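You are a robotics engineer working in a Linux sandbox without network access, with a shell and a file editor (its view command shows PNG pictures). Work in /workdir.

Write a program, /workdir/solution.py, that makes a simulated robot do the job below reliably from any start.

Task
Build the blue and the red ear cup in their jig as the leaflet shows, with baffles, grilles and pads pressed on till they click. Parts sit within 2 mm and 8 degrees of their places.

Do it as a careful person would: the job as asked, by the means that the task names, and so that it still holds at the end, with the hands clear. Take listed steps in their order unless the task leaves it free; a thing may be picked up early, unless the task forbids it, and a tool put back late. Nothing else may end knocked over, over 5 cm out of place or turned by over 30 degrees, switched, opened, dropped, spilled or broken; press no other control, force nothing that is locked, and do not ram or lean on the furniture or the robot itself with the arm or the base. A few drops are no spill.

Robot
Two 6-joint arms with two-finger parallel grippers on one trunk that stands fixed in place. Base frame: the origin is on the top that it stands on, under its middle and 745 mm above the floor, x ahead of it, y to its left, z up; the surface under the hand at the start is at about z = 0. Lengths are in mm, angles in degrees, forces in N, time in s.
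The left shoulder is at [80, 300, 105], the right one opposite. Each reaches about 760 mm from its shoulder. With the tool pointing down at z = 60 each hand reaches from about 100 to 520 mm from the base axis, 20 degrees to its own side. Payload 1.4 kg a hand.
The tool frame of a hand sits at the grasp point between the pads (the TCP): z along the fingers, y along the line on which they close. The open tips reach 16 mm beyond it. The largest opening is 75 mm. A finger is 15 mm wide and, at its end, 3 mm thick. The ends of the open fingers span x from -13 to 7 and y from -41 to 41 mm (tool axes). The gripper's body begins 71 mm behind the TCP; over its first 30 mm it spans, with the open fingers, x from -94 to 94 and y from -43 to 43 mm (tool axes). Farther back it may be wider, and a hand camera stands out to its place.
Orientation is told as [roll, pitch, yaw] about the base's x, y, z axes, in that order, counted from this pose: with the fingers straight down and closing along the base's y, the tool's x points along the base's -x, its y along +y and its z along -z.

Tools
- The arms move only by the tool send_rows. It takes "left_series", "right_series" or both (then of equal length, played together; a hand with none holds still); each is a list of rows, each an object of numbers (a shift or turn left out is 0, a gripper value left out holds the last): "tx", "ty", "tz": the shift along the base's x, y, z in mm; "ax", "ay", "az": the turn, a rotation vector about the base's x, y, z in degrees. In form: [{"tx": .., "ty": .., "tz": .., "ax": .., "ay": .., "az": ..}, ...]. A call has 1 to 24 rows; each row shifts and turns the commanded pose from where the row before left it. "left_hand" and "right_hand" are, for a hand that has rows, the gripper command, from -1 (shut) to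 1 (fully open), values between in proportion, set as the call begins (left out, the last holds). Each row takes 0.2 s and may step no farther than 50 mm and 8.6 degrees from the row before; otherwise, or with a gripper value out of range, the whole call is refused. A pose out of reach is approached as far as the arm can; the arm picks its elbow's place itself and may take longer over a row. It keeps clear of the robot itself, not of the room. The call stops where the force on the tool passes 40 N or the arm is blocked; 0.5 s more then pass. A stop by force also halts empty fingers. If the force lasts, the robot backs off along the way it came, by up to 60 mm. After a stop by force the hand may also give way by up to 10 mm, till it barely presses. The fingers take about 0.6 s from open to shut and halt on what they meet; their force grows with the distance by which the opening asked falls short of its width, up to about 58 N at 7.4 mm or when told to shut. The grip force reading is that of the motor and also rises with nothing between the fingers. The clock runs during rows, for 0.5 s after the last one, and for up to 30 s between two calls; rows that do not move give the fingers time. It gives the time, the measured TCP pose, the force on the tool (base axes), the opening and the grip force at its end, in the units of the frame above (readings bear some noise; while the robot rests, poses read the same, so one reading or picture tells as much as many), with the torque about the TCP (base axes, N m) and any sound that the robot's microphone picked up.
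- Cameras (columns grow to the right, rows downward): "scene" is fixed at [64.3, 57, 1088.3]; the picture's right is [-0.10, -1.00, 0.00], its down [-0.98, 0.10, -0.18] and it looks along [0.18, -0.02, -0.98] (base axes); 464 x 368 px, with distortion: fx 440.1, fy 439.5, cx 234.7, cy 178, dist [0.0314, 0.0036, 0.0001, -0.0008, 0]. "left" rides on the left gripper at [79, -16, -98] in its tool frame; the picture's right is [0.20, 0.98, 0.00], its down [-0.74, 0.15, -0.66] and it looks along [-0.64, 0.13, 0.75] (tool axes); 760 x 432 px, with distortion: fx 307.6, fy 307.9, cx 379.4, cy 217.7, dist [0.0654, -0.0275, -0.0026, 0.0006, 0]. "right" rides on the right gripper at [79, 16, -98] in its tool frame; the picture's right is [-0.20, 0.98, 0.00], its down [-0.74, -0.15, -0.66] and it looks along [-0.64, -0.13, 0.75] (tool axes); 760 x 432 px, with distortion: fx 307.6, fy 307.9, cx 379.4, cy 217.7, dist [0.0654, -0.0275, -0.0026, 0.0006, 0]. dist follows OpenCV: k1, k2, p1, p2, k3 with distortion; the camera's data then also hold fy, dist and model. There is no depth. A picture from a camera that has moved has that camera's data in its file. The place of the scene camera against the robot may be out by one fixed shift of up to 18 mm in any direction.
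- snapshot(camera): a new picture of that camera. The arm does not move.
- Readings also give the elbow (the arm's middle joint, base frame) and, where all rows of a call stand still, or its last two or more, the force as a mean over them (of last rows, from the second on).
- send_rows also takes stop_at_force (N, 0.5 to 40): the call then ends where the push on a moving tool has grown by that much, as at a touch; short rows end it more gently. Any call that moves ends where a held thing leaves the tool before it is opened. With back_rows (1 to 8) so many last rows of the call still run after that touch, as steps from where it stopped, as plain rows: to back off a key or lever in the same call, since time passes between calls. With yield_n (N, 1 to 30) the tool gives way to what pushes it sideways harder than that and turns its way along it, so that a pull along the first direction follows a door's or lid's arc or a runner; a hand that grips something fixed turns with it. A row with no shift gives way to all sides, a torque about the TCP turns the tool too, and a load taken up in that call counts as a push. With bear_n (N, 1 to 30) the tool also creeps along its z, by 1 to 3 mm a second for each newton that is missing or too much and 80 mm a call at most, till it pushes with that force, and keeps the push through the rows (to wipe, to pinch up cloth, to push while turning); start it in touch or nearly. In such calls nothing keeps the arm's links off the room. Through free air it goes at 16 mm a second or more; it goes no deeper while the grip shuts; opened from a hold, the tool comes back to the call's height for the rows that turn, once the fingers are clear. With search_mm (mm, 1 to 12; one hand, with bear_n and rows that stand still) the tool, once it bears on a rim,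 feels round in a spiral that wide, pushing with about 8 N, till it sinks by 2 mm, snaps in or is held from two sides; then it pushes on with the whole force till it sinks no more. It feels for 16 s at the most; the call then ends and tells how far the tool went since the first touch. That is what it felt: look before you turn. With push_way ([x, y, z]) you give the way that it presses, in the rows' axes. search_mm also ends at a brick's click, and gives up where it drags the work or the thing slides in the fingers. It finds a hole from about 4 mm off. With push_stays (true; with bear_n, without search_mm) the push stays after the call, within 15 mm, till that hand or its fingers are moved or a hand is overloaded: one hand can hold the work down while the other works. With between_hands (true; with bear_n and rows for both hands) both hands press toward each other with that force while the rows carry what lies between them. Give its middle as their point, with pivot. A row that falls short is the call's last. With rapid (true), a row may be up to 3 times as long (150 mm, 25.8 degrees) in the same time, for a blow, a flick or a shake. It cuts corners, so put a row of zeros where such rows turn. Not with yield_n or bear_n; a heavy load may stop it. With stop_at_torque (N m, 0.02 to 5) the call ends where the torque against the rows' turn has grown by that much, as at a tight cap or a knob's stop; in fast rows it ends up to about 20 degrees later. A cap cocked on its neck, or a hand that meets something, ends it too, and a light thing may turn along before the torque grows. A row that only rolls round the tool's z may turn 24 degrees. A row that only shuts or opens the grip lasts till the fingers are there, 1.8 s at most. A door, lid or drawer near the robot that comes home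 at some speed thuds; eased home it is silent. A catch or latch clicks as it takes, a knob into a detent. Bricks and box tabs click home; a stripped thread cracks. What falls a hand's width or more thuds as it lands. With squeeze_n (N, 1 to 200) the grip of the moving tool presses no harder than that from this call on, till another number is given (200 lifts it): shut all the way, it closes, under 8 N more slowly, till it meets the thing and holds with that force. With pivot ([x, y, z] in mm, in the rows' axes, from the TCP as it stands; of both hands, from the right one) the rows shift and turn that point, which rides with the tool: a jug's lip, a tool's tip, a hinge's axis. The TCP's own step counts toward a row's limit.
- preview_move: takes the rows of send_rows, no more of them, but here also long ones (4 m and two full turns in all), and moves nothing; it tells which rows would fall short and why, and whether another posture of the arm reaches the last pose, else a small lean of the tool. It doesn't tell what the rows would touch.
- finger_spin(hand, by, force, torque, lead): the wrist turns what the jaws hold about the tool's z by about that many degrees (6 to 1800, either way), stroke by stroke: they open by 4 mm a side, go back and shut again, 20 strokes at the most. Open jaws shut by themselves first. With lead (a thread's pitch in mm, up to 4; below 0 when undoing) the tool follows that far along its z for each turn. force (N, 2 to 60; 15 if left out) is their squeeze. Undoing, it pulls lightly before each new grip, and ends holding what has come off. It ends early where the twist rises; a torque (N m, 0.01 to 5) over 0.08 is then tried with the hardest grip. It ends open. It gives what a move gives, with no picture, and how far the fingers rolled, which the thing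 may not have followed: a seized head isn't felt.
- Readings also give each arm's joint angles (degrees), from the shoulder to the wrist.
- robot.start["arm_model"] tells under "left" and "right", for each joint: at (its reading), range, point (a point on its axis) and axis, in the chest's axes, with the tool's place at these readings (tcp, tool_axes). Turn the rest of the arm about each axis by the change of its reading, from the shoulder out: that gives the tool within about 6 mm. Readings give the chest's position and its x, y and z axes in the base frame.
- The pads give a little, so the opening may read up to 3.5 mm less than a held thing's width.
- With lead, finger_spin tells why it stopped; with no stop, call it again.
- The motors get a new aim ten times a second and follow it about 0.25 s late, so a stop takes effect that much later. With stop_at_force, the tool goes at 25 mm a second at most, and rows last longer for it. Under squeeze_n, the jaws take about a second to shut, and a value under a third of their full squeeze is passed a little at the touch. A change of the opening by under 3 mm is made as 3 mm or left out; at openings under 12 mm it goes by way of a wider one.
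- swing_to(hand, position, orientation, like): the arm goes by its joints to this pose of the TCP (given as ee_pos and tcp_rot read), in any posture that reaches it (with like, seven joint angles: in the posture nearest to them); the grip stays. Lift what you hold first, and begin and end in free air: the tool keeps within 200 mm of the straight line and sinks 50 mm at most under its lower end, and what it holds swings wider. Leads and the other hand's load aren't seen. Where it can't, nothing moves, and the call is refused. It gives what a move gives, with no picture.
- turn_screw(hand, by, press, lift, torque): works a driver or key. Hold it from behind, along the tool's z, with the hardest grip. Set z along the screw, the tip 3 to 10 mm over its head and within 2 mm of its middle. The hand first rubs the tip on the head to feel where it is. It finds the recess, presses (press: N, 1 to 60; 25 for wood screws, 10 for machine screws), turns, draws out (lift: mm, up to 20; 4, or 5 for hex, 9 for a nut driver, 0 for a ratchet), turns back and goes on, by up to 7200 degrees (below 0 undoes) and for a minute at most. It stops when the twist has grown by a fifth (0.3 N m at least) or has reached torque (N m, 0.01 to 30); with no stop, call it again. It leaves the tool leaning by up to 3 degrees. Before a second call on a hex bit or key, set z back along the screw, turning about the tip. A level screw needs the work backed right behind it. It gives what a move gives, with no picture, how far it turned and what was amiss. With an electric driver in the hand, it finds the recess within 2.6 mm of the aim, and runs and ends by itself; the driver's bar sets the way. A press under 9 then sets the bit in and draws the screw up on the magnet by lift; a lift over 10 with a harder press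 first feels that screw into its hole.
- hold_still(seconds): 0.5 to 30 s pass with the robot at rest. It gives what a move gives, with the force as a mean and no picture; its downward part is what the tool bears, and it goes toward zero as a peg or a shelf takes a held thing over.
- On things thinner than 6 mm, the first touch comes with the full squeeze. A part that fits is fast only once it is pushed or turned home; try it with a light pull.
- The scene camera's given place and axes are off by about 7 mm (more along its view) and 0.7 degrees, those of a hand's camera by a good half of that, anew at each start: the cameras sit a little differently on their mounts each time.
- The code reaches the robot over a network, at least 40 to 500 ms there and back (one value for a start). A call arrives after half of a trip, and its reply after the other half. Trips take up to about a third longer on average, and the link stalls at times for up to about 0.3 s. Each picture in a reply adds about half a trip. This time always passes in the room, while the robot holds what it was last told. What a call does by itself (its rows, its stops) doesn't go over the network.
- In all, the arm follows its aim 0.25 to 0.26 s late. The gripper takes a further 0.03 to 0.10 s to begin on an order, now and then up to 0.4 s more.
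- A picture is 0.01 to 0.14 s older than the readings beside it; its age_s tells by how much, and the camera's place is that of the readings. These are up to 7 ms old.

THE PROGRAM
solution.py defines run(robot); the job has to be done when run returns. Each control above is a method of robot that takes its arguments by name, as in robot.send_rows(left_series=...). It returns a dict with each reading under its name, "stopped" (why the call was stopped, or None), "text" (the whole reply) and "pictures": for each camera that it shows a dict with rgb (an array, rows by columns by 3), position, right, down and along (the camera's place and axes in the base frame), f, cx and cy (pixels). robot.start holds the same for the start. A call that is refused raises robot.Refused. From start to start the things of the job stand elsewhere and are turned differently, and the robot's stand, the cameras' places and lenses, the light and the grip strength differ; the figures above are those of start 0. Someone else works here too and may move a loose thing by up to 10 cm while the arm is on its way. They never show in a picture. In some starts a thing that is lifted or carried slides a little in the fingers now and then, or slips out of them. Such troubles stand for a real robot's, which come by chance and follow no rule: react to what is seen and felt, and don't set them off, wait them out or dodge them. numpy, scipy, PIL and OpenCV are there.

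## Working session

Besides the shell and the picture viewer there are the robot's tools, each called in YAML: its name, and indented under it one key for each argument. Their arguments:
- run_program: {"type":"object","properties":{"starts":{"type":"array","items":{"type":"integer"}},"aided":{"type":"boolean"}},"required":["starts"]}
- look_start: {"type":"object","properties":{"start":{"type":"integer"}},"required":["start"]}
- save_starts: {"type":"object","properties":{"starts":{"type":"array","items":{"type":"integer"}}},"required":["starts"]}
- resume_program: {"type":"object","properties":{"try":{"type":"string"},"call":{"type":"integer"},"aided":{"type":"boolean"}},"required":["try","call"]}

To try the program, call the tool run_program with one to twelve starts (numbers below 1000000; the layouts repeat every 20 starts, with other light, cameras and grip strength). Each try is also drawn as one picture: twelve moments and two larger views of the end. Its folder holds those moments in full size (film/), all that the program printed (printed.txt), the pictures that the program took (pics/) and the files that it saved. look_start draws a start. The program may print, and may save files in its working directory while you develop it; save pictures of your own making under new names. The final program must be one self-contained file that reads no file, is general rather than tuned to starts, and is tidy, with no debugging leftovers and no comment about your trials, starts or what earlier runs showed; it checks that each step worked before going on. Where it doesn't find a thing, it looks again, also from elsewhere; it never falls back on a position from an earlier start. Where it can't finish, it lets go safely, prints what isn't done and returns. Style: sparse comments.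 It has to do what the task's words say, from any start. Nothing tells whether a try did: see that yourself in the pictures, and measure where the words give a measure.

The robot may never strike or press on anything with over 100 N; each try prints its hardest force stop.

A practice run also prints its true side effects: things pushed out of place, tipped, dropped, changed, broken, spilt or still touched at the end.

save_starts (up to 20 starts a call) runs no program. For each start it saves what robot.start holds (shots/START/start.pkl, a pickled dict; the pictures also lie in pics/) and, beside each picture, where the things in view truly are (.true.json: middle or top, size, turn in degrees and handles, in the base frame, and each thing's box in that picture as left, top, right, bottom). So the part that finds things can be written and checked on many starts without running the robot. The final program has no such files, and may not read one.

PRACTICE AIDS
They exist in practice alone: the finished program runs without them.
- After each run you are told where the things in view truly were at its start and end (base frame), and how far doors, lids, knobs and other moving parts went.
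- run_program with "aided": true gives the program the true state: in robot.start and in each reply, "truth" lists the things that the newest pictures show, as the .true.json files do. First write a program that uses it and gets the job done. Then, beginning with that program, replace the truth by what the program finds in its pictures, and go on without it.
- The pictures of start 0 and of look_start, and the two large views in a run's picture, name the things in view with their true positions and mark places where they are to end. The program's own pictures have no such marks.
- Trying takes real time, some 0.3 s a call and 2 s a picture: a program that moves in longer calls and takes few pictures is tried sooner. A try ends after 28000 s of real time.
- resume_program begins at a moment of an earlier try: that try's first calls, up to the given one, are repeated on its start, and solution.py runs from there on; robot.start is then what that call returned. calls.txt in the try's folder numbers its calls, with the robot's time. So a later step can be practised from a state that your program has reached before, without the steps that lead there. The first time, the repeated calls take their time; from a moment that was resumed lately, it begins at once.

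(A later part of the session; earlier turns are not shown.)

```bash
cd /workdir; cat src/f_find.py src/g_survey.py
```

```text
# ---------------------------------------------------------------- finding things

CELL = 2.0
TABLE_HALF, TABLE_DEPTH = 605.0, 445.0  # the top's extent, from the jig's middle
BOARD_TOP, POST_TOP, CARTON_TOP = 6.0, 14.0, 110.0
LEAFLET_HALF, LEAFLET_SLOPE, LEAFLET_TOP = 210.0, 2.75, 270.0
MAIN_MATERIAL = {"lens": "white", "board": "green", "driver": "gold", "grille": "grey", "pad": "black"}


def disc(radius, hole=-1.0):
    steps = np.arange(-int(radius / CELL) - 1, int(radius / CELL) + 2) * CELL
    distance = np.hypot(steps[:, None], steps)
    return np.float32((distance <= radius) & (distance > hole))


def mean_over(layer, mask):
    return cv2.filter2D(np.float32(layer), -1, mask / mask.sum(), borderType=cv2.BORDER_CONSTANT)


class Plan:
    """Pictures laid onto a level: how much each cell looks like each material."""

    def __init__(self, pictures, low, high, z, materials):
        xs, ys = np.arange(low[0], high[0], CELL), np.arange(low[1], high[1], CELL)
        self.cells = np.stack(np.broadcast_arrays(xs[:, None], ys, z), -1)
        self.mean, self.most = ({m: np.zeros(self.cells.shape[:2], np.float32) for m in materials} for _ in range(2))
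        self.weight = np.zeros(self.cells.shape[:2], np.float32)
        for picture in pictures:
            rays = np.float32(self.cells - picture.pose[:3, 3])
            lengths = np.linalg.norm(rays, axis=-1)
            near = (rays @ np.float32(picture.pose[:3, 2]) > 0.5 * lengths) & (rays[..., 2] < -0.38 * lengths)
            pixels = picture.project(self.cells[near])
            shown = picture.shows(pixels)
            near[near] = shown
            colours = picture.colours(pixels[shown])
            weight = (250 * rays[near, 2] / lengths[near] ** 2) ** 2
            self.weight[near] += weight
            for material in materials:
                value = (picture.sample(picture.roughness(), pixels[shown]) * likeness("white", colours)
                         if material == "rough" else likeness(material, colours))
                self.mean[material][near] += weight * value
                self.most[material][near] = np.maximum(self.most[material][near], value)
        for material in materials:
            self.mean[material] /= self.weight + 1e-3

    def peaks(self, score, apart, count):
        score, found = score.copy(), []
        while len(found) < count and score.max() > 0.06:
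            place = self.cells[np.unravel_index(np.argmax(score), score.shape)]
            found.append(place)
            score[np.linalg.norm(self.cells - place, axis=-1) < apart] = 0
        return found


class Ground:
    """Heights of the top and of all that stands fixed on it; without pictures, the worst that is likely."""

    def __init__(self, jig, pictures=(), doubt=0.0):
        self.low, high = np.array([-140.0, jig[1, 3] - 720]), np.array([860, jig[1, 3] + 720])
        plan = Plan(pictures, self.low, high, BOARD_TOP, ("mat", "wood"))
        self.cells = plan.cells
        x, y = plan.cells[..., 0], plan.cells[..., 1]
        u, v = np.moveaxis(apply(inverse(jig), plan.cells)[..., :2], -1, 0)
        self.mat, wood = (mean_over(plan.most[m], disc(3)) > 0.6 for m in ("mat", "wood"))
        self.wood = wood & ~self.mat & (u < 170)
        self.plate = (np.abs(u) < JIG_HALF[0] + 1) & (np.abs(v) < JIG_HALF[1] + 1)
        self.level = np.float32(np.where(self.plate, JIG_TOP, BOARD_TOP * self.wood))
        self.fixed = self.level.copy()
        from_nest = np.hypot(u, np.abs(v) - NEST_Y["blue"])
        self.fixed[(from_nest > NEST_INNER - 2) & (from_nest < NEST_OUTER + 1)] = JIG_TOP + NEST_HEIGHT
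        self.unknown = ~(self.mat | wood | self.plate)
        wide = cv2.morphologyEx(np.uint8(~self.mat), cv2.MORPH_OPEN, np.ones((36, 36), np.uint8)) > 0
        self.fixed[wide & (u > 240) & (np.abs(v) > 340)] = CARTON_TOP
        self.fixed[(x < 100) & (np.abs(np.abs(y) - 300) < 104)] = 12
        self.fixed[np.hypot(x - 60, np.abs(y) - 300) < 45] = 130
        self.fixed[np.hypot(x, y) < 58] = 50
        self.fixed[np.hypot(x, y) < 30] = 900
        self.fixed[(np.abs(v) > TABLE_HALF - 4 - doubt) | (u > TABLE_DEPTH - 4)] = 900
        foot = self.find_leaflet(u > 110) if pictures else jig @ frame(p=135 * X)
        u, v = np.moveaxis(apply(inverse(foot), self.cells)[..., :2], -1, 0)
        under = (u > -4) & (np.abs(v) < LEAFLET_HALF + (8 if pictures else 100))
        self.fixed[under] = np.maximum(self.fixed, np.minimum(20 + LEAFLET_SLOPE * u, LEAFLET_TOP))[under]
        self.padded = cv2.dilate(self.fixed, np.uint8(disc(12)))

    def find_leaflet(self, beyond):
        """The foot of the standing leaflet, a long straight edge beyond the jig."""
        steps = np.arange(-15, 16) * CELL, np.arange(-125, 126) * CELL
        window = np.stack(np.broadcast_arrays(steps[0][:, None], steps[1], 0), -1)
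        covered, best = np.float32(~self.mat & ~self.wood & beyond), (-1, None)
        for yaw in np.arange(-12, 12.1, 1.5):
            u, v = np.moveaxis(apply(frame(turn(-Z * yaw)), window)[..., :2], -1, 0)
            inside = (u > 0) & (u < 8) & (np.abs(v) < LEAFLET_HALF)
            outside = (u > -14) & (u < 8) & (np.abs(v) < LEAFLET_HALF + 30) & ~inside
            score = mean_over(covered, np.float32(inside)) - mean_over(covered, np.float32(outside))
            score[self.cells[..., 0] > 660] = 0
            place = np.unravel_index(np.argmax(score), score.shape)
            if score[place] > best[0]:
                best = score[place], frame(turn(Z * yaw), self.cells[place])
        trace("leaflet", best[0], best[1][:3, 3], turn_of(best[1][:3, :3]))  # DEV
        return best[1]

    def at(self, layer, points):
        index = np.clip(np.rint((np.asarray(points)[..., :2] - self.low) / CELL).astype(int), 0, np.array(layer.shape) - 1)
        return layer[index[..., 0], index[..., 1]]


def good_views(pictures, middle, radius, count):
    """The pictures that show a place best, from sides that differ."""
    rated = []
    for picture in pictures:
        ray = unit(picture.pose[:3, 3] - middle)
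        if ray[2] > 0.4 and -ray @ picture.pose[:3, 2] > 0.55:
            shown = picture.shows(picture.project(middle + ring(radius + 3, 0, 12))).mean()
            if shown > 0.6:
                rated.append([shown ** 3 * picture.scale_at(middle) * ray[2], ray, picture])
    chosen = []
    while rated and len(chosen) < count:
        _, ray, picture = rated.pop(int(np.argmax([r[0] for r in rated])))
        chosen.append(picture)
        for other in rated:
            other[0] *= 1 - 0.6 * ramp(other[1] @ ray, 0.7, 1.0)
    return chosen


def likely_axes(kind, level_only):
    """Ways in which a part may lie."""
    if level_only:
        return [turn(Z * yaw) for yaw in ((0, 45, 90, 135) if kind == "board" else (0,))]
    tilts = {"lens": (45, 90, 135, 180), "driver": (25,), "board": (20,)}.get(kind, (15,))
    return [turn(turn(Z * way) @ X * tilt) @ R for tilt in tilts for way in range(0, 360 if tilt < 180 else 1, 60)
            for R in likely_axes(kind, True)[::2]]


def fit_at(kind, colour, place, pictures, ground, others):
    """The best fit of a part about a place, with its agreement."""
    shape = SHAPES[kind]
    views = good_views(pictures, place, shape.radius, 5)
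    level = ground.at(ground.level, place + ring(shape.radius / 2, 0, 8)).max()
    others = [p for p in others if np.linalg.norm(p.middle - place) < 75]
    tried = []

    def attempt(R, middle, lift=0.0):
        part = Part(kind, colour, frame(R, middle - R[:, 2] * shape.height / 2))
        part.pose[2, 3] += level + lift - part.lowest
        part.fit(views[:3], (6, 3.5), [10, 10, 3, 6, 6, 20], others)
        part.fit(views[:3], (2,), [5, 5, 3, 8, 8, 10], others)
        tried.append(part)

    if not views:
        return None
    for lift in {"baffle": (8, 0), "grille": (6, 0)}.get(kind, (1,)):
        for R in likely_axes(kind, True):
            attempt(R, place, lift)
    best = max(tried, key=lambda p: p.agreement)
    if best.agreement < 0.6 or kind in ("lens", "board"):
        for R in likely_axes(kind, False):
            attempt(R, best.middle if best.agreement > 0.35 else place)
    tried = sorted(tried, key=lambda p: -p.agreement)[:4]
    for part in tried:
        part.fit(views, (2.5, 1.5, 1.5), [5, 5, 4, 10, 10, 10], others)
        part.agreement *= 1 - ramp(abs(part.lowest - level - 3), 7, 16)
    return max(tried, key=lambda p: p.agreement)


def find_parts(wanted, pictures, ground, known, low, high):
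    """Looks for the wanted (kind, colour) pairs in a window of the top; the known parts are left out."""
    plans = [Plan(pictures, low, high, z, materials) for z, materials in (
        (11, ("white", "green", "gold", "black", "rough")), (19, ("blue", "red")))]
    found = []
    for kind, colour in sorted(set(wanted), key=lambda w: ("baffle shell pad driver grille board lens".split().index(w[0]), w[1])):
        plan, radius = plans[colour is not None], SHAPES[kind].radius
        free = ground.at(ground.fixed, plan.cells) < 30
        for part in known + found:
            free &= np.linalg.norm((plan.cells - part.middle)[..., :2], axis=-1) > part.shape.radius + 1
        layer = plan.mean[colour or MAIN_MATERIAL[kind].replace("grey", "white")] * free
        on_plate = ground.at(ground.plate, plan.cells)
        if kind in ("lens", "grille"):
            layer = np.where(on_plate, plan.mean["rough"] * free * (ground.at(ground.fixed, plan.cells) < JIG_TOP + 1), layer)
        hole = {"pad": 13, "board": 7}.get(kind, -1)
        score = free * (mean_over(layer, disc(radius, hole)) - 0.6 * mean_over(layer, disc(radius + 14, radius + 5)))
        count, fits = wanted.count((kind, colour)), []
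        for place in plan.peaks(score, radius + 5, count + 4):
            if sum(p.agreement > 0.62 for p in fits) >= count:
                break
            part = fit_at(kind, colour, place, pictures, ground, known + found)
            trace("fit", kind, colour, place, round(score[tuple(np.argwhere((plan.cells == place).all(-1))[0])], 2), part and (round(part.agreement, 2), part.middle.round(1), round(part.tilt)))  # DEV
            if part is not None and part.agreement > 0.3:
                fits.append(part)
        for part in sorted(fits, key=lambda p: -p.agreement):
            if count and all(np.linalg.norm(part.middle - p.middle) > 0.7 * max(radius, p.shape.radius) for p in known + found):
                found.append(part)
                count -= 1
    return found


# ---------------------------------------------------------------- getting about

AROUND = unit(np.array([[x, y, z] for x in (-1, 0, 1) for y in (-1, 0, 1) for z in (-1, 0, 1) if x or y or z], float))
FINGER_SKIN = np.array([[x, y, z] for z in (16, 13, 9, 4, -3, -11.5, -20, -30, -43)
                        for x in np.linspace(-6.5 - 0.874 * (16 - z), 6, 5)
                        for y in (0, np.interp(-z, [-16, 11.5, 43], [2.8, 7.6, 20.6]))])
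HAND_SKIN = np.vstack([[[x, y, z] for x in (-94, -70, -46, -23, 0) for y in (-60, -30, 0, 30, 60) for z in (-71, -100, -130)],
                       [79, 0, -104] + AROUND * [28, 44, 28]])


def finger_skin(gap):
    return np.vstack([finger_points(FINGER_SKIN, gap, side) for side in (1, -1)])


def arm_skin(arm, angles):
    """Points on the wrist and the links."""
    pivots = arm.chain(angles)[2]
    balls = [(pivots[5], 42), (pivots[4], 55), (pivots[3], 50), (pivots[2], 50)]
    balls += [(pivots[2] + t * (pivots[3] - pivots[2]), 40) for t in (0.25, 0.5, 0.75)]
    return np.vstack([middle + radius * AROUND for middle, radius in balls])


class Bench:
    """The two arms, what is known about the things before them, and ways that keep clear of them."""

    def __init__(self, robot):
        self.robot = robot
        self.arms = [Arm(robot, side) for side in ("left", "right")]
        self.jig = None
        self.ground = Ground(frame(p=(245, 0, JIG_TOP)), doubt=135)
        self.pictures, self.parts = [], []

    def other(self, arm):
        return self.arms[1 - self.arms.index(arm)]

    def room_at(self, points, leave_out=()):
        """The least distance of these points from the parts."""
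        room = 12.0
        low, high = points.min(0) - 45, points.max(0) + 45
        for part in self.parts:
            if part not in leave_out and np.all(part.pose[:3, 3] > low) and np.all(part.pose[:3, 3] < high):
                room = min(room, part.shape.distance(apply(inverse(part.pose), points)).min())
        return room

    def bulk_clears(self, points, leave_out=()):
        return np.all(points[:, 2] > self.ground.at(self.ground.padded, points) + 8) and self.room_at(points, leave_out) > 6

    def posture_clears(self, arm, angles, gap, room):
        tool, held = arm.pose_at(angles), [arm.held] if arm.held else []
        bulk = np.vstack([apply(tool, HAND_SKIN), arm_skin(arm, angles)])
        tips = [finger_skin(gap)] + [apply(arm.in_hand, part.shape.rims[::3, :3]) for part in held]
        other = self.other(arm)
        near = np.linalg.norm(bulk[:, None] - apply(other.pose, [[0, 0, -20], [-40, 0, -100], [70, 0, -100], [-70, 0, -170]]), axis=-1)
        tips = apply(tool, np.vstack(tips))
        return (near.min() > 80 and self.bulk_clears(bulk, held) and self.room_at(tips, held) > room
                and np.all(tips[:, 2] > np.maximum(self.ground.at(self.ground.padded, tips) + room, 3 * room)))

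    def raised(self, arm, angles, by):
        """A posture about so much higher, and drawn in a little."""
        start = arm.chain(angles)[0]
        goal = shifted(start, by * (Z - 0.15 * unit((start[:3, 3] - arm.foot) * [1, 1, 0])))
        for _ in range(6):
            T, J, _ = arm.chain(angles)
            J, miss = J * np.c_[[1, 1, 1, 0.7, 0.7, 0.7]], step_between(T, goal) * [1, 1, 1, 0.7, 0.7, 0.7]
            angles = np.clip(angles + np.linalg.solve(J.T @ J + 0.05 * np.eye(6), J.T @ miss), arm.limits[0] + 2, arm.limits[1] - 2)
        return angles

    def route(self, arm, angles, gap):
        """The lowest way by the joints to a posture that keeps clear of everything, or None."""
        heights = [arm.chain(a)[0][2, 3] for a in (arm.angles, angles)]
        lowest = max(70, min(heights))
        for level in [lowest] + [z for z in (85, 100, 120, 150, 200) if z > lowest + 8]:
            ends = [self.raised(arm, a, level - z) if level > z + 3 else a for a, z in zip((arm.angles, angles), heights)]
            across = arm.sweep(*ends)
            fine = ends[0] + np.linspace(0, 1, 2 * len(across) + 1)[1:-1, None] * (ends[1] - ends[0])
            if all(self.posture_clears(arm, a, gap, 11) for a in fine):
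                path = (arm.sweep(arm.angles, ends[0]) if ends[0] is not arm.angles else []) + across
                path += arm.sweep(ends[1], angles) if ends[1] is not angles else []
                if arm.allowed(path):
                    return path
        return None

    def reach(self, arm, target, like=None):
        """Joint angles for a pose and their distance from the joints' ends."""
        if like is None:
            out = target[:3, 3] - arm.foot
            bearing = np.degrees(np.arctan2(out[1], out[0]))
            twist = (np.degrees(np.arctan2(-target[0, 1], target[1, 1])) - bearing + 180) % 360 - 180
            if abs(twist) > 135 or np.hypot(*out[:2]) > 680:
                return arm.angles, -99.0
            like = np.array([bearing * arm.axes[0, 2], 35, 85, 55, 90, twist * np.sign(arm.axes[5, 2])])
        return arm.solve(target, like)

    def go(self, arm, target, gap=None):
        """Takes the hand to a pose over the top; False if there is no clear way."""
        arm.local = np.eye(4)
        angles, margin = self.reach(arm, target)
        widest = max(arm.gap, gap or 0)
        path = margin > 1.5 and self.posture_clears(arm, angles, widest, 0) and self.route(arm, angles, widest)
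        if path:
            arm.run(path, gap=gap, rest=2)
        trace("go", arm.side, target[:3, 3].round(), margin, path and len(path))  # DEV
        return bool(path)

    def visit(self, arm, distance, bearing, height, twist, lean, gap=None):
        """Goes to a place given from the arm's foot, or as near to it as there is room."""
        for back in range(4):
            inward = max(bearing, 0) * back / 3
            way = turn(Z * (bearing - inward) * arm.sign)
            target = frame(way @ turn(-Y * (lean + 4 * back)) @ hand_axes(min(twist + inward, 90) * arm.sign),
                           arm.foot + way @ [max(distance - 18 * back, 190), 0, height])
            if self.go(arm, target, gap):
                return True
        return False

    def park(self, arm):
        if arm.parked is not arm.angles and self.visit(arm, *PARKING):
            arm.parked = arm.angles


# Places to look from, for the left arm: distance and bearing from its foot, height, the hand's turn, its lean.
OVERVIEW = [(300, -25, 185, -10, 10), (250, -50, 175, 0, 6), (290, -35, 170, -35, 6), (330, -15, 165, -50, 8)]
ROUND = [(260, -40, 150, -85, 0), (200, -65, 150, -10, 0), (190, -25, 150, 0, 0), (190, 15, 150, 0, 0),
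         (200, 55, 150, 0, 0), (270, 40, 150, 75, 0), (330, 30, 165, 0, 8), (350, 0, 165, 0, 10),
         (350, -25, 165, 20, 10), (350, -45, 165, 25, 10), (300, 5, 150, -80, 0), (300, -10, 150, 80, 0)]
PARKING = (200, 10, 140, 0, 0)
# Views of the jig for the calibration: the hand's offset along its heading, height, turn and lean.
JIG_VIEWS = [(30, 110, 0, 0), (40, 130, 50, 4), (-20, 90, 10, 22), (40, 130, -50, 4), (30, 150, -15, 18), (10, 85, 80, 0)]


def view_jig(bench, picture, rough):
    """Measures the jig in a picture, for the calibration."""
    if rough:
        score, guess = spot_jig(picture)
        if score < 0.015:
            return None
        pose, information, count, share = fit_jig(picture, guess, (12, 8, 5, 3, 2, 2), [20, 20, 20, 5, 5, 5])
    else:
        pose, information, count, share = fit_jig(picture, bench.jig, (8, 5, 3, 2, 2), [5, 5, 5, 1.5, 1.5, 1.5])
    trace("jig", picture.arm.side, rough and round(score, 3), count, round(share, 2), pose[:3, 3].round(1), turn_of(pose[:3, :3]).round(1))  # DEV
    if count < 90 or share < 0.45:
        return None
    picture.jig_view = (inverse(picture.pose) @ pose, information)
    return pose


def get_bearings(bench, arm):
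    """Finds the fingers and the jig with this arm's camera and calibrates the arm."""
    taken = [arm.look() for station in OVERVIEW if bench.visit(arm, *station, gap=FULL_GAP)]
    find_camera_mount(arm, taken)
    for picture in taken:
        picture.update()
    found = [view_jig(bench, picture, True) for picture in taken]
    for station in ROUND[:3] + ROUND[7:]:
        if all(pose is None for pose in found) and bench.visit(arm, *station, gap=0):
            taken.append(arm.look())
            found.append(view_jig(bench, taken[-1], True))
    found = [pose for pose in found if pose is not None]
    if not found:
        raise Trouble("the jig was not found")
    if bench.jig is None:
        bench.jig = frame(turn(Z * turn_of(found[0][:3, :3])[2]), np.r_[found[0][:2, 3], JIG_TOP])
    bench.pictures += taken
    bench.jig = calibrate(bench.arms, bench.pictures, bench.jig)
    bench.ground = Ground(bench.jig, doubt=10)
    out = bench.jig[:3, 3] - arm.foot
    bearing = np.degrees(np.arctan2(out[1], out[0])) * arm.sign
    for ahead, height, twist, lean in JIG_VIEWS:
        place = out + turn(Z * (bearing + twist) * arm.sign) @ (ahead * X)
        if bench.visit(arm, min(np.hypot(*place[:2]), 400), np.degrees(np.arctan2(place[1], place[0])) * arm.sign,
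                       height, twist, lean, gap=0):
            picture = arm.look()
            bench.pictures.append(picture)
            if view_jig(bench, picture, False) is None:
                view_jig(bench, picture, True)
            bench.jig = calibrate(bench.arms, bench.pictures, bench.jig)
    balance_colours(arm, [p for p in bench.pictures if p.arm is arm and p.jig_view is not None], bench.jig)


def look_round(bench, arm):
    taken = [arm.look() for station in ROUND if bench.visit(arm, *station, gap=0)]
    bench.park(arm)
    return taken
```

```bash
cd /workdir; cat src/h_grasp.py src/i_handle.py; cat dev/devtools.py dev/lg.py dev/t2.py dev/t7.py
```

```text
# ---------------------------------------------------------------- choosing grasps

# Width of the gripped wall, height of the fingertips on the part, squeeze, and the lean that suits the cup.
GRIPS = {"shell": (56, 12, 20, 4), "lens": (18, 4.8, 20, 17), "board": (8, 8.0, 20, 4), "baffle": (56, 3.2, 20, 4),
         "driver": (40, 7.0, 20, 4), "grille": (45, 1.5, 20, 4), "pad": (58, 4, 6, 4)}
# Height of each part's underside over the jig's plate, in the order of the leaflet.
SEATS = {"shell": 0.0, "lens": 0.0, "board": 6.4, "baffle": 20.0, "driver": 21.0, "grille": 28.0, "pad": 28.0}
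LEANS = (-30, -22, -14, -6, 0, 4, 9, 13, 17, 22, 28, 34, 40)
LET_GO = 6.0


class Hold:
    """A way to hold a part: the tool's pose in the part's frame."""

    def __init__(self, kind, azimuth, lean, rise=0.0):
        self.azimuth, self.lean = azimuth, lean
        self.width, tips = GRIPS[kind][:2]
        if kind == "board" and azimuth % 180:
            self.width = 13
        R = hand_axes(azimuth, lean)
        if abs(lean) < 50:
            along = 3.5 * np.clip(lean / 25, -1, 1)
            anchor, height = [along, 0, TIP], tips + rise + (6.3 - abs(along)) * abs(np.sin(np.radians(lean)))
        else:
            anchor, height = [0, 0, TIP - 3.5 + rise], SHAPES[kind].height * 0.64
        self.tool = frame(R, Z * height - R @ anchor)


def way_out(tool):
    """The steepest way up that keeps the fingers in their planes."""
    return unit(Z - tool[2, 1] * tool[:3, 1])


def hand_cost(bench, tool, gap, part, under=()):
    """How tight it is for the hand to come down to this pose; infinite where there is no room."""
    ground, tips = bench.ground, apply(tool, finger_skin(gap))
    if np.min(tips[:, 2] - ground.at(ground.fixed, tips)) < 0.7 or not bench.bulk_clears(apply(tool, HAND_SKIN), [part]):
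        return np.inf
    room = bench.room_at(np.vstack([tips + way_out(tool) * up for up in (0, 4, 9, 15)]), [part, *under])
    if room < 1.0:
        return np.inf
    beside = tips[:, None] + ring(3, 0, 4)
    on_step = np.mean(beside[..., 2] < ground.at(ground.fixed, beside))
    on_post = np.mean(ground.at(ground.unknown, beside) & (beside[..., 2] < POST_TOP + 1))
    return 6 / min(room, 10) + 3 * ramp(on_step, 0, 0.02) + 4 * ramp(on_post, 0, 0.05)


def posture_cost(bench, arm, tool):
    """How awkward this pose is for the arm; infinite where it is out of reach."""
    angles, margin = bench.reach(arm, tool)
    if margin < 2.5 or bench.reach(arm, shifted(tool, 22 * Z), angles)[1] < 0.5:
        return np.inf
    if not bench.bulk_clears(arm_skin(arm, angles)):
        return np.inf
    return 6 / margin + 0.6 * (angles[5] / 90) ** 2 + 3 * ramp(angles[2], 135, 165) + 3 * ramp(-angles[2], -50, -25)


def lean_cost(tool):
    lean, roll = np.degrees(np.arcsin(np.clip([-tool[2, 0], tool[2, 1]], -1, 1)))
    if tool[2, 2] > -0.7 or not -35 < lean < 42 or abs(roll) > 32:
        return np.inf
    return ((lean - 3) / 24) ** 2 + (roll / 14) ** 2


def cheapest(options, further):
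    """The least of cost + further(option) over (cost, option) pairs, with that option."""
    best = (np.inf, None)
    for cost, option in sorted(options, key=lambda o: o[0]):
        if cost + 0.3 >= best[0]:
            break
        cost += further(option)
        if cost < best[0]:
            best = (cost, option)
    return best


def headings(arm, place, step=20):
    out = place - arm.foot
    return [(twist, np.degrees(np.arctan2(out[1], out[0])) + twist) for twist in range(-100, 101, step)]


def way_down(bench, arm, part, hold, poses):
    """The cheapest of these (cost, pose of the part) for putting it down with this hold."""
    def further(pose):
        tool = pose @ hold.tool
        under = [p for p in bench.parts if p.cup and part.kind != "lens" and np.linalg.norm((p.pose - pose)[:2, 3]) < 10]
        cost = lean_cost(tool) + hand_cost(bench, tool, hold.width + LET_GO, part, under)
        return cost + (posture_cost(bench, arm, tool) if cost < np.inf else 0)
    return cheapest(poses, further)


def seat_poses(bench, arm, part, hold, seat):
    cost = ((hold.lean - GRIPS[part.kind][3]) / 11) ** 2
    if abs(hold.lean) > 41:
        return []
    if part.kind == "board":
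        return [(cost, seat @ frame(turn(Z * yaw))) for yaw in (90, -90)]
    return [(cost + abs(twist) / 400, frame(turn(Z * (heading - hold.azimuth)), seat[:3, 3]))
            for twist, heading in headings(arm, seat[:3, 3])]


def spot_poses(bench, arm, part, hold, spots):
    poses = []
    leans = [hold.lean] if part.kind != "lens" else {np.clip(hold.lean, *ends) for ends in ((-32, 40), (-22, 30))}
    for cost, spot in spots:
        for lean in leans:
            for twist, heading in headings(arm, spot, 50):
                lying = Part(part.kind, None, frame(hand_axes(heading, lean) @ hold.tool[:3, :3].T))
                if lying.tilt < 1 or lying.tilt < part.tilt - 20:
                    lying.pose[:3, 3] = spot - np.r_[lying.middle[:2], lying.lowest]
                    poses.append((cost + abs(twist) / 400 + np.interp(lying.tilt, [0, 20, 45, 110, 160], [0, 1, 6, 12, 30]), lying.pose))
    return poses


class Move:
    """A plan to carry a part: with which arm and hold, how wide to open, and where to put it."""

    def __init__(self, cost, arm=None, hold=None, opening=None, goal=None):
        self.cost, self.arm, self.hold, self.opening, self.goal = cost, arm, hold, opening, goal


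def plan_move(bench, part, arm, goals):
    """The best way for an arm to take a part to one of goals(hold)."""
    holds, downs, openings = [], {}, {}
    if part.kind == "board":
        azimuths = range(0, 360, 90)
    else:
        up = part.pose[2, :3]
        azimuths = np.arange(0, 360, 15) + (np.degrees(np.arctan2(up[1], up[0])) if part.tilt > 5 else 0)
    for lean in LEANS + (tuple(range(50, 181, 8)) + tuple(range(-50, -181, -8)) if part.kind == "lens" else ()):
        for azimuth in azimuths:
            for rise in (0, 1.5, 3) if part.kind not in ("baffle", "grille") else (0, 1.2):
                hold = Hold(part.kind, azimuth, lean, rise)
                tool = part.pose @ hold.tool
                cost = lean_cost(tool) + 0.8 * rise + sum(3 for other, R in part.failed if other is arm and
                                                          np.linalg.norm(turn_of(R.T @ tool[:3, :3])) < 25)
                if cost < np.inf:
                    key = (lean, rise, azimuth if part.kind == "board" else 0)
                    holds.append((cost, (hold, key)))

    def further(option):
        hold, key = option
        if key not in downs:
            downs[key] = way_down(bench, arm, part, hold, goals(hold)) + (hold,)
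        tool = part.pose @ hold.tool
        if downs[key][0] == np.inf:
            return np.inf
        cost, openings[hold] = min((hand_cost(bench, tool, hold.width + spare, part) + extra, hold.width + spare)
                                   for spare, extra in ((14, 0), (9, 0.8), (5, 2.5)))
        return downs[key][0] + cost + (posture_cost(bench, arm, tool) if cost < np.inf else 0)

    if np.linalg.norm((part.middle - arm.foot)[:2]) > 660:
        return Move(np.inf)
    cost, option = cheapest(holds, further)
    if option is None:
        return Move(np.inf)
    hold, (_, goal, first) = option[0], downs[option[1]]
    return Move(cost, arm, hold, openings[hold], goal @ first.tool @ inverse(hold.tool))


# ---------------------------------------------------------------- taking and putting

# The height over its seat at which each kind of part is first guided.
MOUTHS = {"shell": 4.0, "lens": 2.6, "board": 4.5, "baffle": 4.0, "driver": 7.0, "grille": 4.5, "pad": 7.5}
# The opening with which the parts that click are pressed on.
PRESS_GAPS = {"baffle": 36, "grille": 26, "pad": 41}


class Lost(Trouble):
    """A part is not where it was believed to be."""


def beside(bench, part):
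    return [p for p in bench.parts if p is not part and np.linalg.norm((p.middle - part.middle)[:2]) < 85]


def sight(bench, picture, part, reaches, leeway, least=0.35):
    """Fits a part afresh to one picture."""
    before = part.pose
    part.fit([picture], reaches, leeway, beside(bench, part), slack=0.01)
    trace("sight", part, picture, step_between(before, part.pose))  # DEV
    if part.agreement < least:
        part.pose = before
        raise Lost("a %s is not where it was" % part.kind)


def sight_held(bench, arm, picture):
    """Measures how the part sits in the fingers."""
    part = arm.held
    part.pose = picture.tool @ arm.in_hand
    sight(bench, picture, part, (3, 2, 1, 0.7), [1.5, 1.5, 1, 2, 2, 3], 0.1)
    arm.in_hand = inverse(picture.tool) @ part.pose


def in_cup(bench, colour, kind):
    return next((p for p in bench.parts if p.cup == colour and p.kind == kind), None)


def seat_of(bench, colour, kind):
    return bench.jig @ frame(p=(0, NEST_Y[colour], SEATS[kind]))


def look_at_cup(bench, arm, colour):
    """A picture, with the arm's pose made to agree with the jig and the cup in it."""
    picture = arm.look()

    def agree(change):
        arm.local = change @ arm.local
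        picture.update()
        if arm.held:
            arm.held.pose = picture.tool @ arm.in_hand

    agree(np.eye(4))
    near = [p for p in bench.parts if np.linalg.norm(p.middle - bench.jig[:3, 3]) < 150]
    seen, _, count, share = fit_jig(picture, bench.jig, (13, 9, 6, 4, 2, 2), [4, 4, 3, 0.7, 0.7, 0.7],
                                    lambda points: np.any([p.hides(picture, points) for p in near], 0))
    trace("anchor", count, round(share, 2), step_between(bench.jig, seen).round(2))  # DEV
    if count >= 40 and share > 0.4:
        agree(bench.jig @ inverse(seen))
    shell = in_cup(bench, colour, "shell")
    if shell:
        sight(bench, picture, shell, (2, 1, 0.7), [0.8, 0.8, 0.6, 0.05, 0.05, 0.05], 0)
        seen, shell.pose = shell.pose, seat_of(bench, colour, "shell")
        if shell.agreement > 0.3:
            agree(frame(p=(shell.pose - seen)[:3, 3]))
    return picture


def come_down(arm, target, across=0.8):
    """Lowers the hand to a pose without going beyond it."""
    arm.move(shifted(target, 3 * Z), pace=8, rest=1, care=1)
    arm.settle(target, across=across, along=0.5)


def take(bench, part, move):
    arm, hold = move.arm, move.hold
    bench.park(bench.other(arm))
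    tool = part.pose @ hold.tool
    if not any(bench.go(arm, shifted(tool, way_out(tool) * up), move.opening) for up in (42, 32, 22)):
        raise Trouble("there is no clear way to a " + part.kind)
    sight(bench, arm.look(), part, (4, 3, 2, 1), [5, 5, 1.5, 3, 3, 8])
    tool = part.pose @ hold.tool
    arm.move(shifted(tool, way_out(tool) * (part.shape.height - GRIPS[part.kind][1] + 6)), pace=10, rest=2, care=1)
    sight(bench, arm.look(), part, (2, 1, 0.7), [2, 2, 1, 2, 2, 3])
    come_down(arm, part.pose @ hold.tool)
    arm.in_hand = inverse(arm.pose) @ part.pose
    trace("miss", step_between(part.pose @ hold.tool @ frame(p=TIP * Z), arm.pose @ frame(p=TIP * Z)).round(1))  # DEV
    arm.in_hand[1, 3] -= apply(arm.in_hand, Z * GRIPS[part.kind][1])[1]
    arm.fingers(0, squeeze_n=GRIPS[part.kind][2], rest=7)
    trace("gripped", part.kind, hold.width, arm.gap)  # DEV
    arm.held = part
    arm.move(shifted(arm.pose, 22 * Z), pace=8, rest=2)
    sight_held(bench, arm, arm.look())


def let_go(arm, gap, up=24):
    part = arm.held
    part.pose = arm.pose @ arm.in_hand
    arm.fingers(gap, rest=3)
    arm.held = None
    arm.move(shifted(arm.pose, up * Z), pace=6, rest=2)


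def off_seat(bench, picture, part, colour):
    """How far the part is from its seat, across the line of sight: sideways and upward."""
    miss = part.pose[:3, 3] - seat_of(bench, colour, part.kind)[:3, 3] + (part.pose[:3, 2] - Z) * part.shape.height
    ray = unit(part.middle - picture.pose[:3, 3])
    sideways = unit(np.cross(ray, Z))
    upward = np.cross(sideways, ray)
    return np.array([miss @ sideways, miss @ upward / upward[2]])


def put_in(bench, move, colour):
    arm, part = move.arm, move.arm.held
    mouth = MOUTHS[part.kind]

    def goal(up):
        return frame(move.goal[:3, :3], seat_of(bench, colour, part.kind)[:3, 3] + up * Z)

    def height():
        return (arm.pose @ arm.in_hand - goal(0))[2, 3]

    clear = max(mouth, SHAPES["shell"].height - SEATS[part.kind] if part.kind != "shell" else 0)
    if not any(bench.go(arm, goal(clear + up) @ inverse(arm.in_hand)) for up in (22, 14)):
        raise Trouble("there is no clear way to the %s cup" % colour)
    sight_held(bench, arm, look_at_cup(bench, arm, colour))
    hover = mouth + 2.5
    for up in ([clear + 3] if clear > hover else []) + [hover + 2]:
        arm.move(goal(up) @ inverse(arm.in_hand), pace=6, rest=1, care=1)
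        arm.settle(goal(up) @ inverse(arm.in_hand), arm.in_hand[:3, 3], 1.0, 2.0)
    for _ in range(4):
        sight_held(bench, arm, look_at_cup(bench, arm, colour))
        way = arm.drift(goal(mouth)[:3, 3])
        miss = part.pose[:3, 3] + way * (height() - mouth + 1) - goal(mouth - 1)[:3, 3]
        trace("aim", miss.round(2), round(height(), 2), round(part.tilt, 1))  # DEV
        if np.linalg.norm(miss) < 0.5 and part.tilt < 2 and height() < hover + 2:
            break
        arm.settle(shifted(goal(mouth - 1), -way * (hover - mouth + 1)) @ inverse(arm.in_hand), arm.in_hand[:3, 3], 0.3, 1.0, 1.2)
    for extra, wiggle in ((1, 0), (3, 0), (4, 0.5), (4, 1.5)):
        arm.dip(max(height(), 0) + extra, wiggle)
        trace("dipped", wiggle, (arm.pose @ arm.in_hand - goal(0))[:3, 3].round(2), arm.force)  # DEV
        if height() < 0.6 and extra > 1:
            break
    picture = look_at_cup(bench, arm, colour)
    sight_held(bench, arm, picture)
    trace("seated", (part.pose - goal(0))[:3, 3].round(2), round(part.tilt, 1), off_seat(bench, picture, part, colour).round(2))  # DEV
    let_go(arm, move.hold.width + LET_GO, clear + 16)
    picture = look_at_cup(bench, arm, colour)
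    sight(bench, picture, part, (2, 1, 0.7), [1, 1, 2, 3, 3, 3], 0)
    trace("left", (part.pose - goal(0))[:3, 3].round(2), round(part.tilt, 1), off_seat(bench, picture, part, colour).round(2))  # DEV
    part.cup = colour
    if part.kind not in PRESS_GAPS:
        part.pose = goal(0)


def press(bench, arm, part):
    seat = seat_of(bench, part.cup, part.kind)
    heading = np.degrees(np.arctan2(-arm.pose[0, 1], arm.pose[1, 1]))
    R = hand_axes(heading, 0)
    top = part.pose[2, 3] + part.shape.height
    tool = frame(R, np.r_[seat[:2, 3], top] - TIP * R[:, 2])
    arm.move(shifted(tool, 8 * Z), pace=8, gap=PRESS_GAPS[part.kind], rest=2)
    come_down(arm, shifted(tool, 1.5 * Z))
    for force in (6, 10, 15, 20, 25, 30):
        reply = arm.send([arm.aim] * 10, bear_n=force, push_way=[0, 0, -1])
        trace("press", force, step_between(tool @ frame(p=TIP * Z), arm.pose @ frame(p=TIP * Z)).round(1), arm.force)  # DEV
        if "click" in reply["text"]:
            break
    arm.move(shifted(tool, 25 * Z), pace=8, rest=2)
    picture = look_at_cup(bench, arm, part.cup)
    sight(bench, picture, part, (2, 1, 0.7), [1, 1, 2, 3, 3, 3], 0)
    trace("pressed", (part.pose - seat)[:3, 3].round(2), round(part.tilt, 1), off_seat(bench, picture, part, part.cup).round(2))  # DEV
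    part.pose = seat
    if part.kind == "baffle":
        in_cup(bench, part.cup, "shell").shape = CLOSED_CUP
        bench.parts = [p for p in bench.parts if p.cup != part.cup or p.kind == "shell"]


import numpy as np, pickle, time, glob, os, sys, types
def source(dev=True):
    s=''.join(open(f).read() for f in sorted(glob.glob('/workdir/src/[a-z]_*.py')))
    if not dev: s=''.join(l for l in s.splitlines(True) if not l.rstrip().endswith('# DEV'))
    return s
def load():
    m=types.ModuleType('sol'); sys.modules['sol']=m
    src=source(); open('/tmp/sol_%d.py'%os.getpid(),'w').write(src)
    exec(compile(src,'/tmp/sol_%d.py'%os.getpid(),'exec'),m.__dict__); return m
class Rec:
    def __init__(s,m,robot):
        s.m=m; s.robot=robot; s.f=open('log.txt','w',buffering=1); s.t0=time.time(); s.pics=[]; s.sends=[]; s.sights=[]; m.trace=s; s.n=0; s.truth=None
        np.set_printoptions(precision=2,suppress=True,linewidth=220)
    def __call__(s,kind,*a):
        if kind=='picture':
            p,d=a; p.index=len(s.pics); s.pics.append(p); s.f.write(f'  pic {p.index} {p.arm.side}\n'); return
        if kind=='sight':
            part,p,step=a; s.sights.append((p.index,part.kind,part.colour,s.m.inverse(p.pose)@part.pose,part.agreement))
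            s.f.write(f"  sight {part.kind} pic {p.index} agr {part.agreement:.2f} at {part.middle.round(1)} tilt {part.tilt:.1f} moved {step.round(1)}\n"); return
        if kind=='send':
            arm,aims,before,r,o=a; s.n+=1
            ex=[l for l in r['text'].split('\n') if not l.startswith(('left_','right_','chest','time_s')) and 'joints allow' not in l]
            s.truth=r.get('truth',s.truth)
            s.sends.append((arm.side,aims[-1],before,arm.angles,arm.force,arm.moment,r['time_s']))
            T=arm.pose
            s.f.write(f"    {r['time_s']:.0f}s {arm.side[0]} n{len(aims)} tip {(T[:3,3]+16*T[:3,2]).round(1)} F {arm.force} gap {arm.gap} {o if o else ''} {ex if ex else ''}\n"); return
        s.f.write(f'[{time.time()-s.t0:.0f}] '+kind+' '+' '.join(str(x) for x in a)+'\n')
    def save(s,bench,**more):
        for a in bench.arms: a.robot=None
        r=bench.robot; bench.robot=None
        for p in s.pics:
            for k in('free','cache'): p.__dict__.pop(k,None)
        pickle.dump(dict(bench=bench,pics=s.pics,sends=s.sends,sights=s.sights,start={k:v for k,v in s.robot.start.items()},**more),open('data.pkl','wb'))
def unpickle(run):
    d=pickle.load(open(f'/workdir/runs/{run}/data.pkl','rb'))
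    m=sys.modules['sol']; b=d['bench']
    if len(b.arms[0].errors)==26:
        for arm in b.arms: arm.gains=np.ones(3,np.float32); e=arm.errors; arm.errors=np.r_[e[:12],np.zeros(10),e[20:25]]
        b.jig=m.calibrate(b.arms,d['pics'],b.jig)
        for arm in b.arms: m.balance_colours(arm,[p for p in d['pics'] if p.arm is arm and p.jig_view is not None],b.jig)
    for p in d['pics']: p.free=p.free_of_hand()
    return d
KIND={'cup shell':'shell','lamp lens':'lens','round lamp board':'board','speaker driver':'driver','baffle ring':'baffle','speaker grille':'grille','ear pad':'pad'}
def truth_parts(m,truth):
    out=[]; seen={}
    for t in truth:
        k=KIND.get(t['name'])
        if k is None: continue
        n=seen[k]=seen.get(k,-1)+1
        p=m.Part(k,('blue','red')[n%2] if k in('shell','baffle') else None,m.frame(m.turn([0,0,t['yaw']]),np.array(t['centre'])-[0,0,m.SHAPES[k].height/2]))
        if t['tilt']==0: p.pose[2,3]=t['foot_top_z'][0]
        p.t=t; out.append(p)
    return out
def layout_truth(n):
    import json
    return (lambda d:d if isinstance(d,list) else d['things'])(json.load(open(f'/workdir/shots/{n%20}/pics/000_scene.true.json')))
def overlay(m,pic,part,size=300,half=None,gamma=.7,others=()):
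    import cv2
    c=pic.project(part.middle); h=half or (part.shape.radius+7)*pic.scale_at(part.middle)*1.15; k=size/2/h
    im=cv2.warpAffine(pic.raw,np.array([[k,0,size/2-k*c[0]],[0,k,size/2-k*c[1]]]),(size,size),flags=cv2.INTER_CUBIC)
    im=((im/255.)**gamma*255).astype(np.uint8)
    f=part.match(pic,part.pose,1.5,others)
    for q,e,w in zip(pic.project(m.apply(part.pose,f[:,:3])),f[:,6],f[:,7]):
        cv2.circle(im,tuple(np.int32((k*(q-c)+size/2)*4)),5,(255,255,0) if w>.3 and abs(e)<.9 else (255,0,255),-1,cv2.LINE_AA,2)
    return im
def sheet(ims,cols,path='/tmp/v.png'):
    import cv2
    ims=list(ims)
    while len(ims)%cols: ims.append(ims[0]*0)
    cv2.imwrite(path,np.vstack([np.hstack(ims[i:i+cols]) for i in range(0,len(ims),cols)])[...,::-1])
"""lg.py RUN [-a] [-k PATTERN] [-f FROM] [-n LINES]: the log after the survey"""
import sys,glob,re,argparse
ap=argparse.ArgumentParser(); ap.add_argument('run'); ap.add_argument('-a',action='store_true'); ap.add_argument('-k'); ap.add_argument('-x'); ap.add_argument('-f',default=r'\] plan'); ap.add_argument('-n',type=int,default=150); ap.add_argument('-w',type=int,default=170); ap.add_argument('-b',type=int,default=0)
o=ap.parse_args()
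L=open(sorted(glob.glob(f'/workdir/runs/*{o.run}'))[-1]+'/log.txt').read().split('\n')
i=next((i for i,l in enumerate(L) if re.search(o.f,l)),0); n=0
for l in L[max(i-o.b,0):]:
    if l.startswith('  pic'): continue
    if o.k:
        if not re.search(o.k,l): continue
    elif not o.a and (re.match(r'    \d+s ',l) and "['" not in l and '["' not in l or re.search(r'\] (go|settle) ',l)): continue
    if o.x and re.search(o.x,l): continue
    l=re.sub(r'np\.(int64|float64)','',l); l=re.sub(r'(\.\d\d)\d+',r'\1',l); l=re.sub(r' +',' ',l).replace('[ ','[').replace(' ]',']'); l=re.sub(r'^\[\d+\] ','',l)
    print(l[:o.w]); n+=1
    if n>=o.n: break
import sys; sys.path.insert(0,'/workdir/dev')
import devtools, numpy as np, cv2
m=devtools.load(); d=devtools.unpickle(sys.argv[1]); P=d['pics']
idx=[int(a) for a in sys.argv[2:]]
ims=[P[i].raw for i in idx]
while len(ims)%2: ims.append(ims[0]*0)
cv2.imwrite('/tmp/v.png',np.vstack([np.hstack(ims[i:i+2]) for i in range(0,len(ims),2)])[...,::-1])
import sys; sys.path.insert(0,'/workdir/dev')
import devtools as D, numpy as np, cv2, time
np.set_printoptions(precision=1,suppress=True,linewidth=220)
m=D.load(); ims=[]; verbose='-v' in sys.argv
for run in [a for a in sys.argv[1:] if a[0]!='-']:
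    d=D.unpickle(run); b=d['bench']; P=d['pics']; n=int(run.split('start')[1]); L=[]
    m.trace=lambda *a: L.append(a)
    for arm in b.arms:
        arm.gains=np.ones(3,np.float32); m.balance_colours(arm,[p for p in P if p.arm is arm and p.jig_view is not None],b.jig)
    t0=time.time(); g=m.Ground(b.jig,P); t1=time.time()
    wanted=[(k,c if k in('shell','baffle') else None) for k in m.SHAPES for c in('blue','red')]
    found=m.find_parts(wanted,P,g,[],(50,b.jig[1,3]-600),(720,b.jig[1,3]+600)); print(run,'times %.0f %.0f'%(t1-t0,time.time()-t1),len(found),L[0])
    if verbose:
        for a in L: print('   ',*a)
    T=D.truth_parts(m,D.layout_truth(n))
    for p in found:
        t=min([t for t in T if t.kind==p.kind],key=lambda t:np.linalg.norm(t.t['centre']-p.middle)); e=p.middle-t.t['centre']
        bad=np.linalg.norm(e)>4 or abs(p.tilt-t.t['tilt'])>8
        print('  BAD' if bad else '     ',p.kind,'%.2f'%p.agreement,e,round(p.tilt),t.t['tilt'],p.middle if bad else '',end='\n' if bad else '')
    print()
    im=cv2.applyColorMap(np.uint8(np.clip(np.sqrt(g.fixed)*20,0,255)),cv2.COLORMAP_JET); im[g.unknown&(g.fixed<30)]=255
    ims.append(im[::-1,::-1])
D.sheet(ims,2)
```

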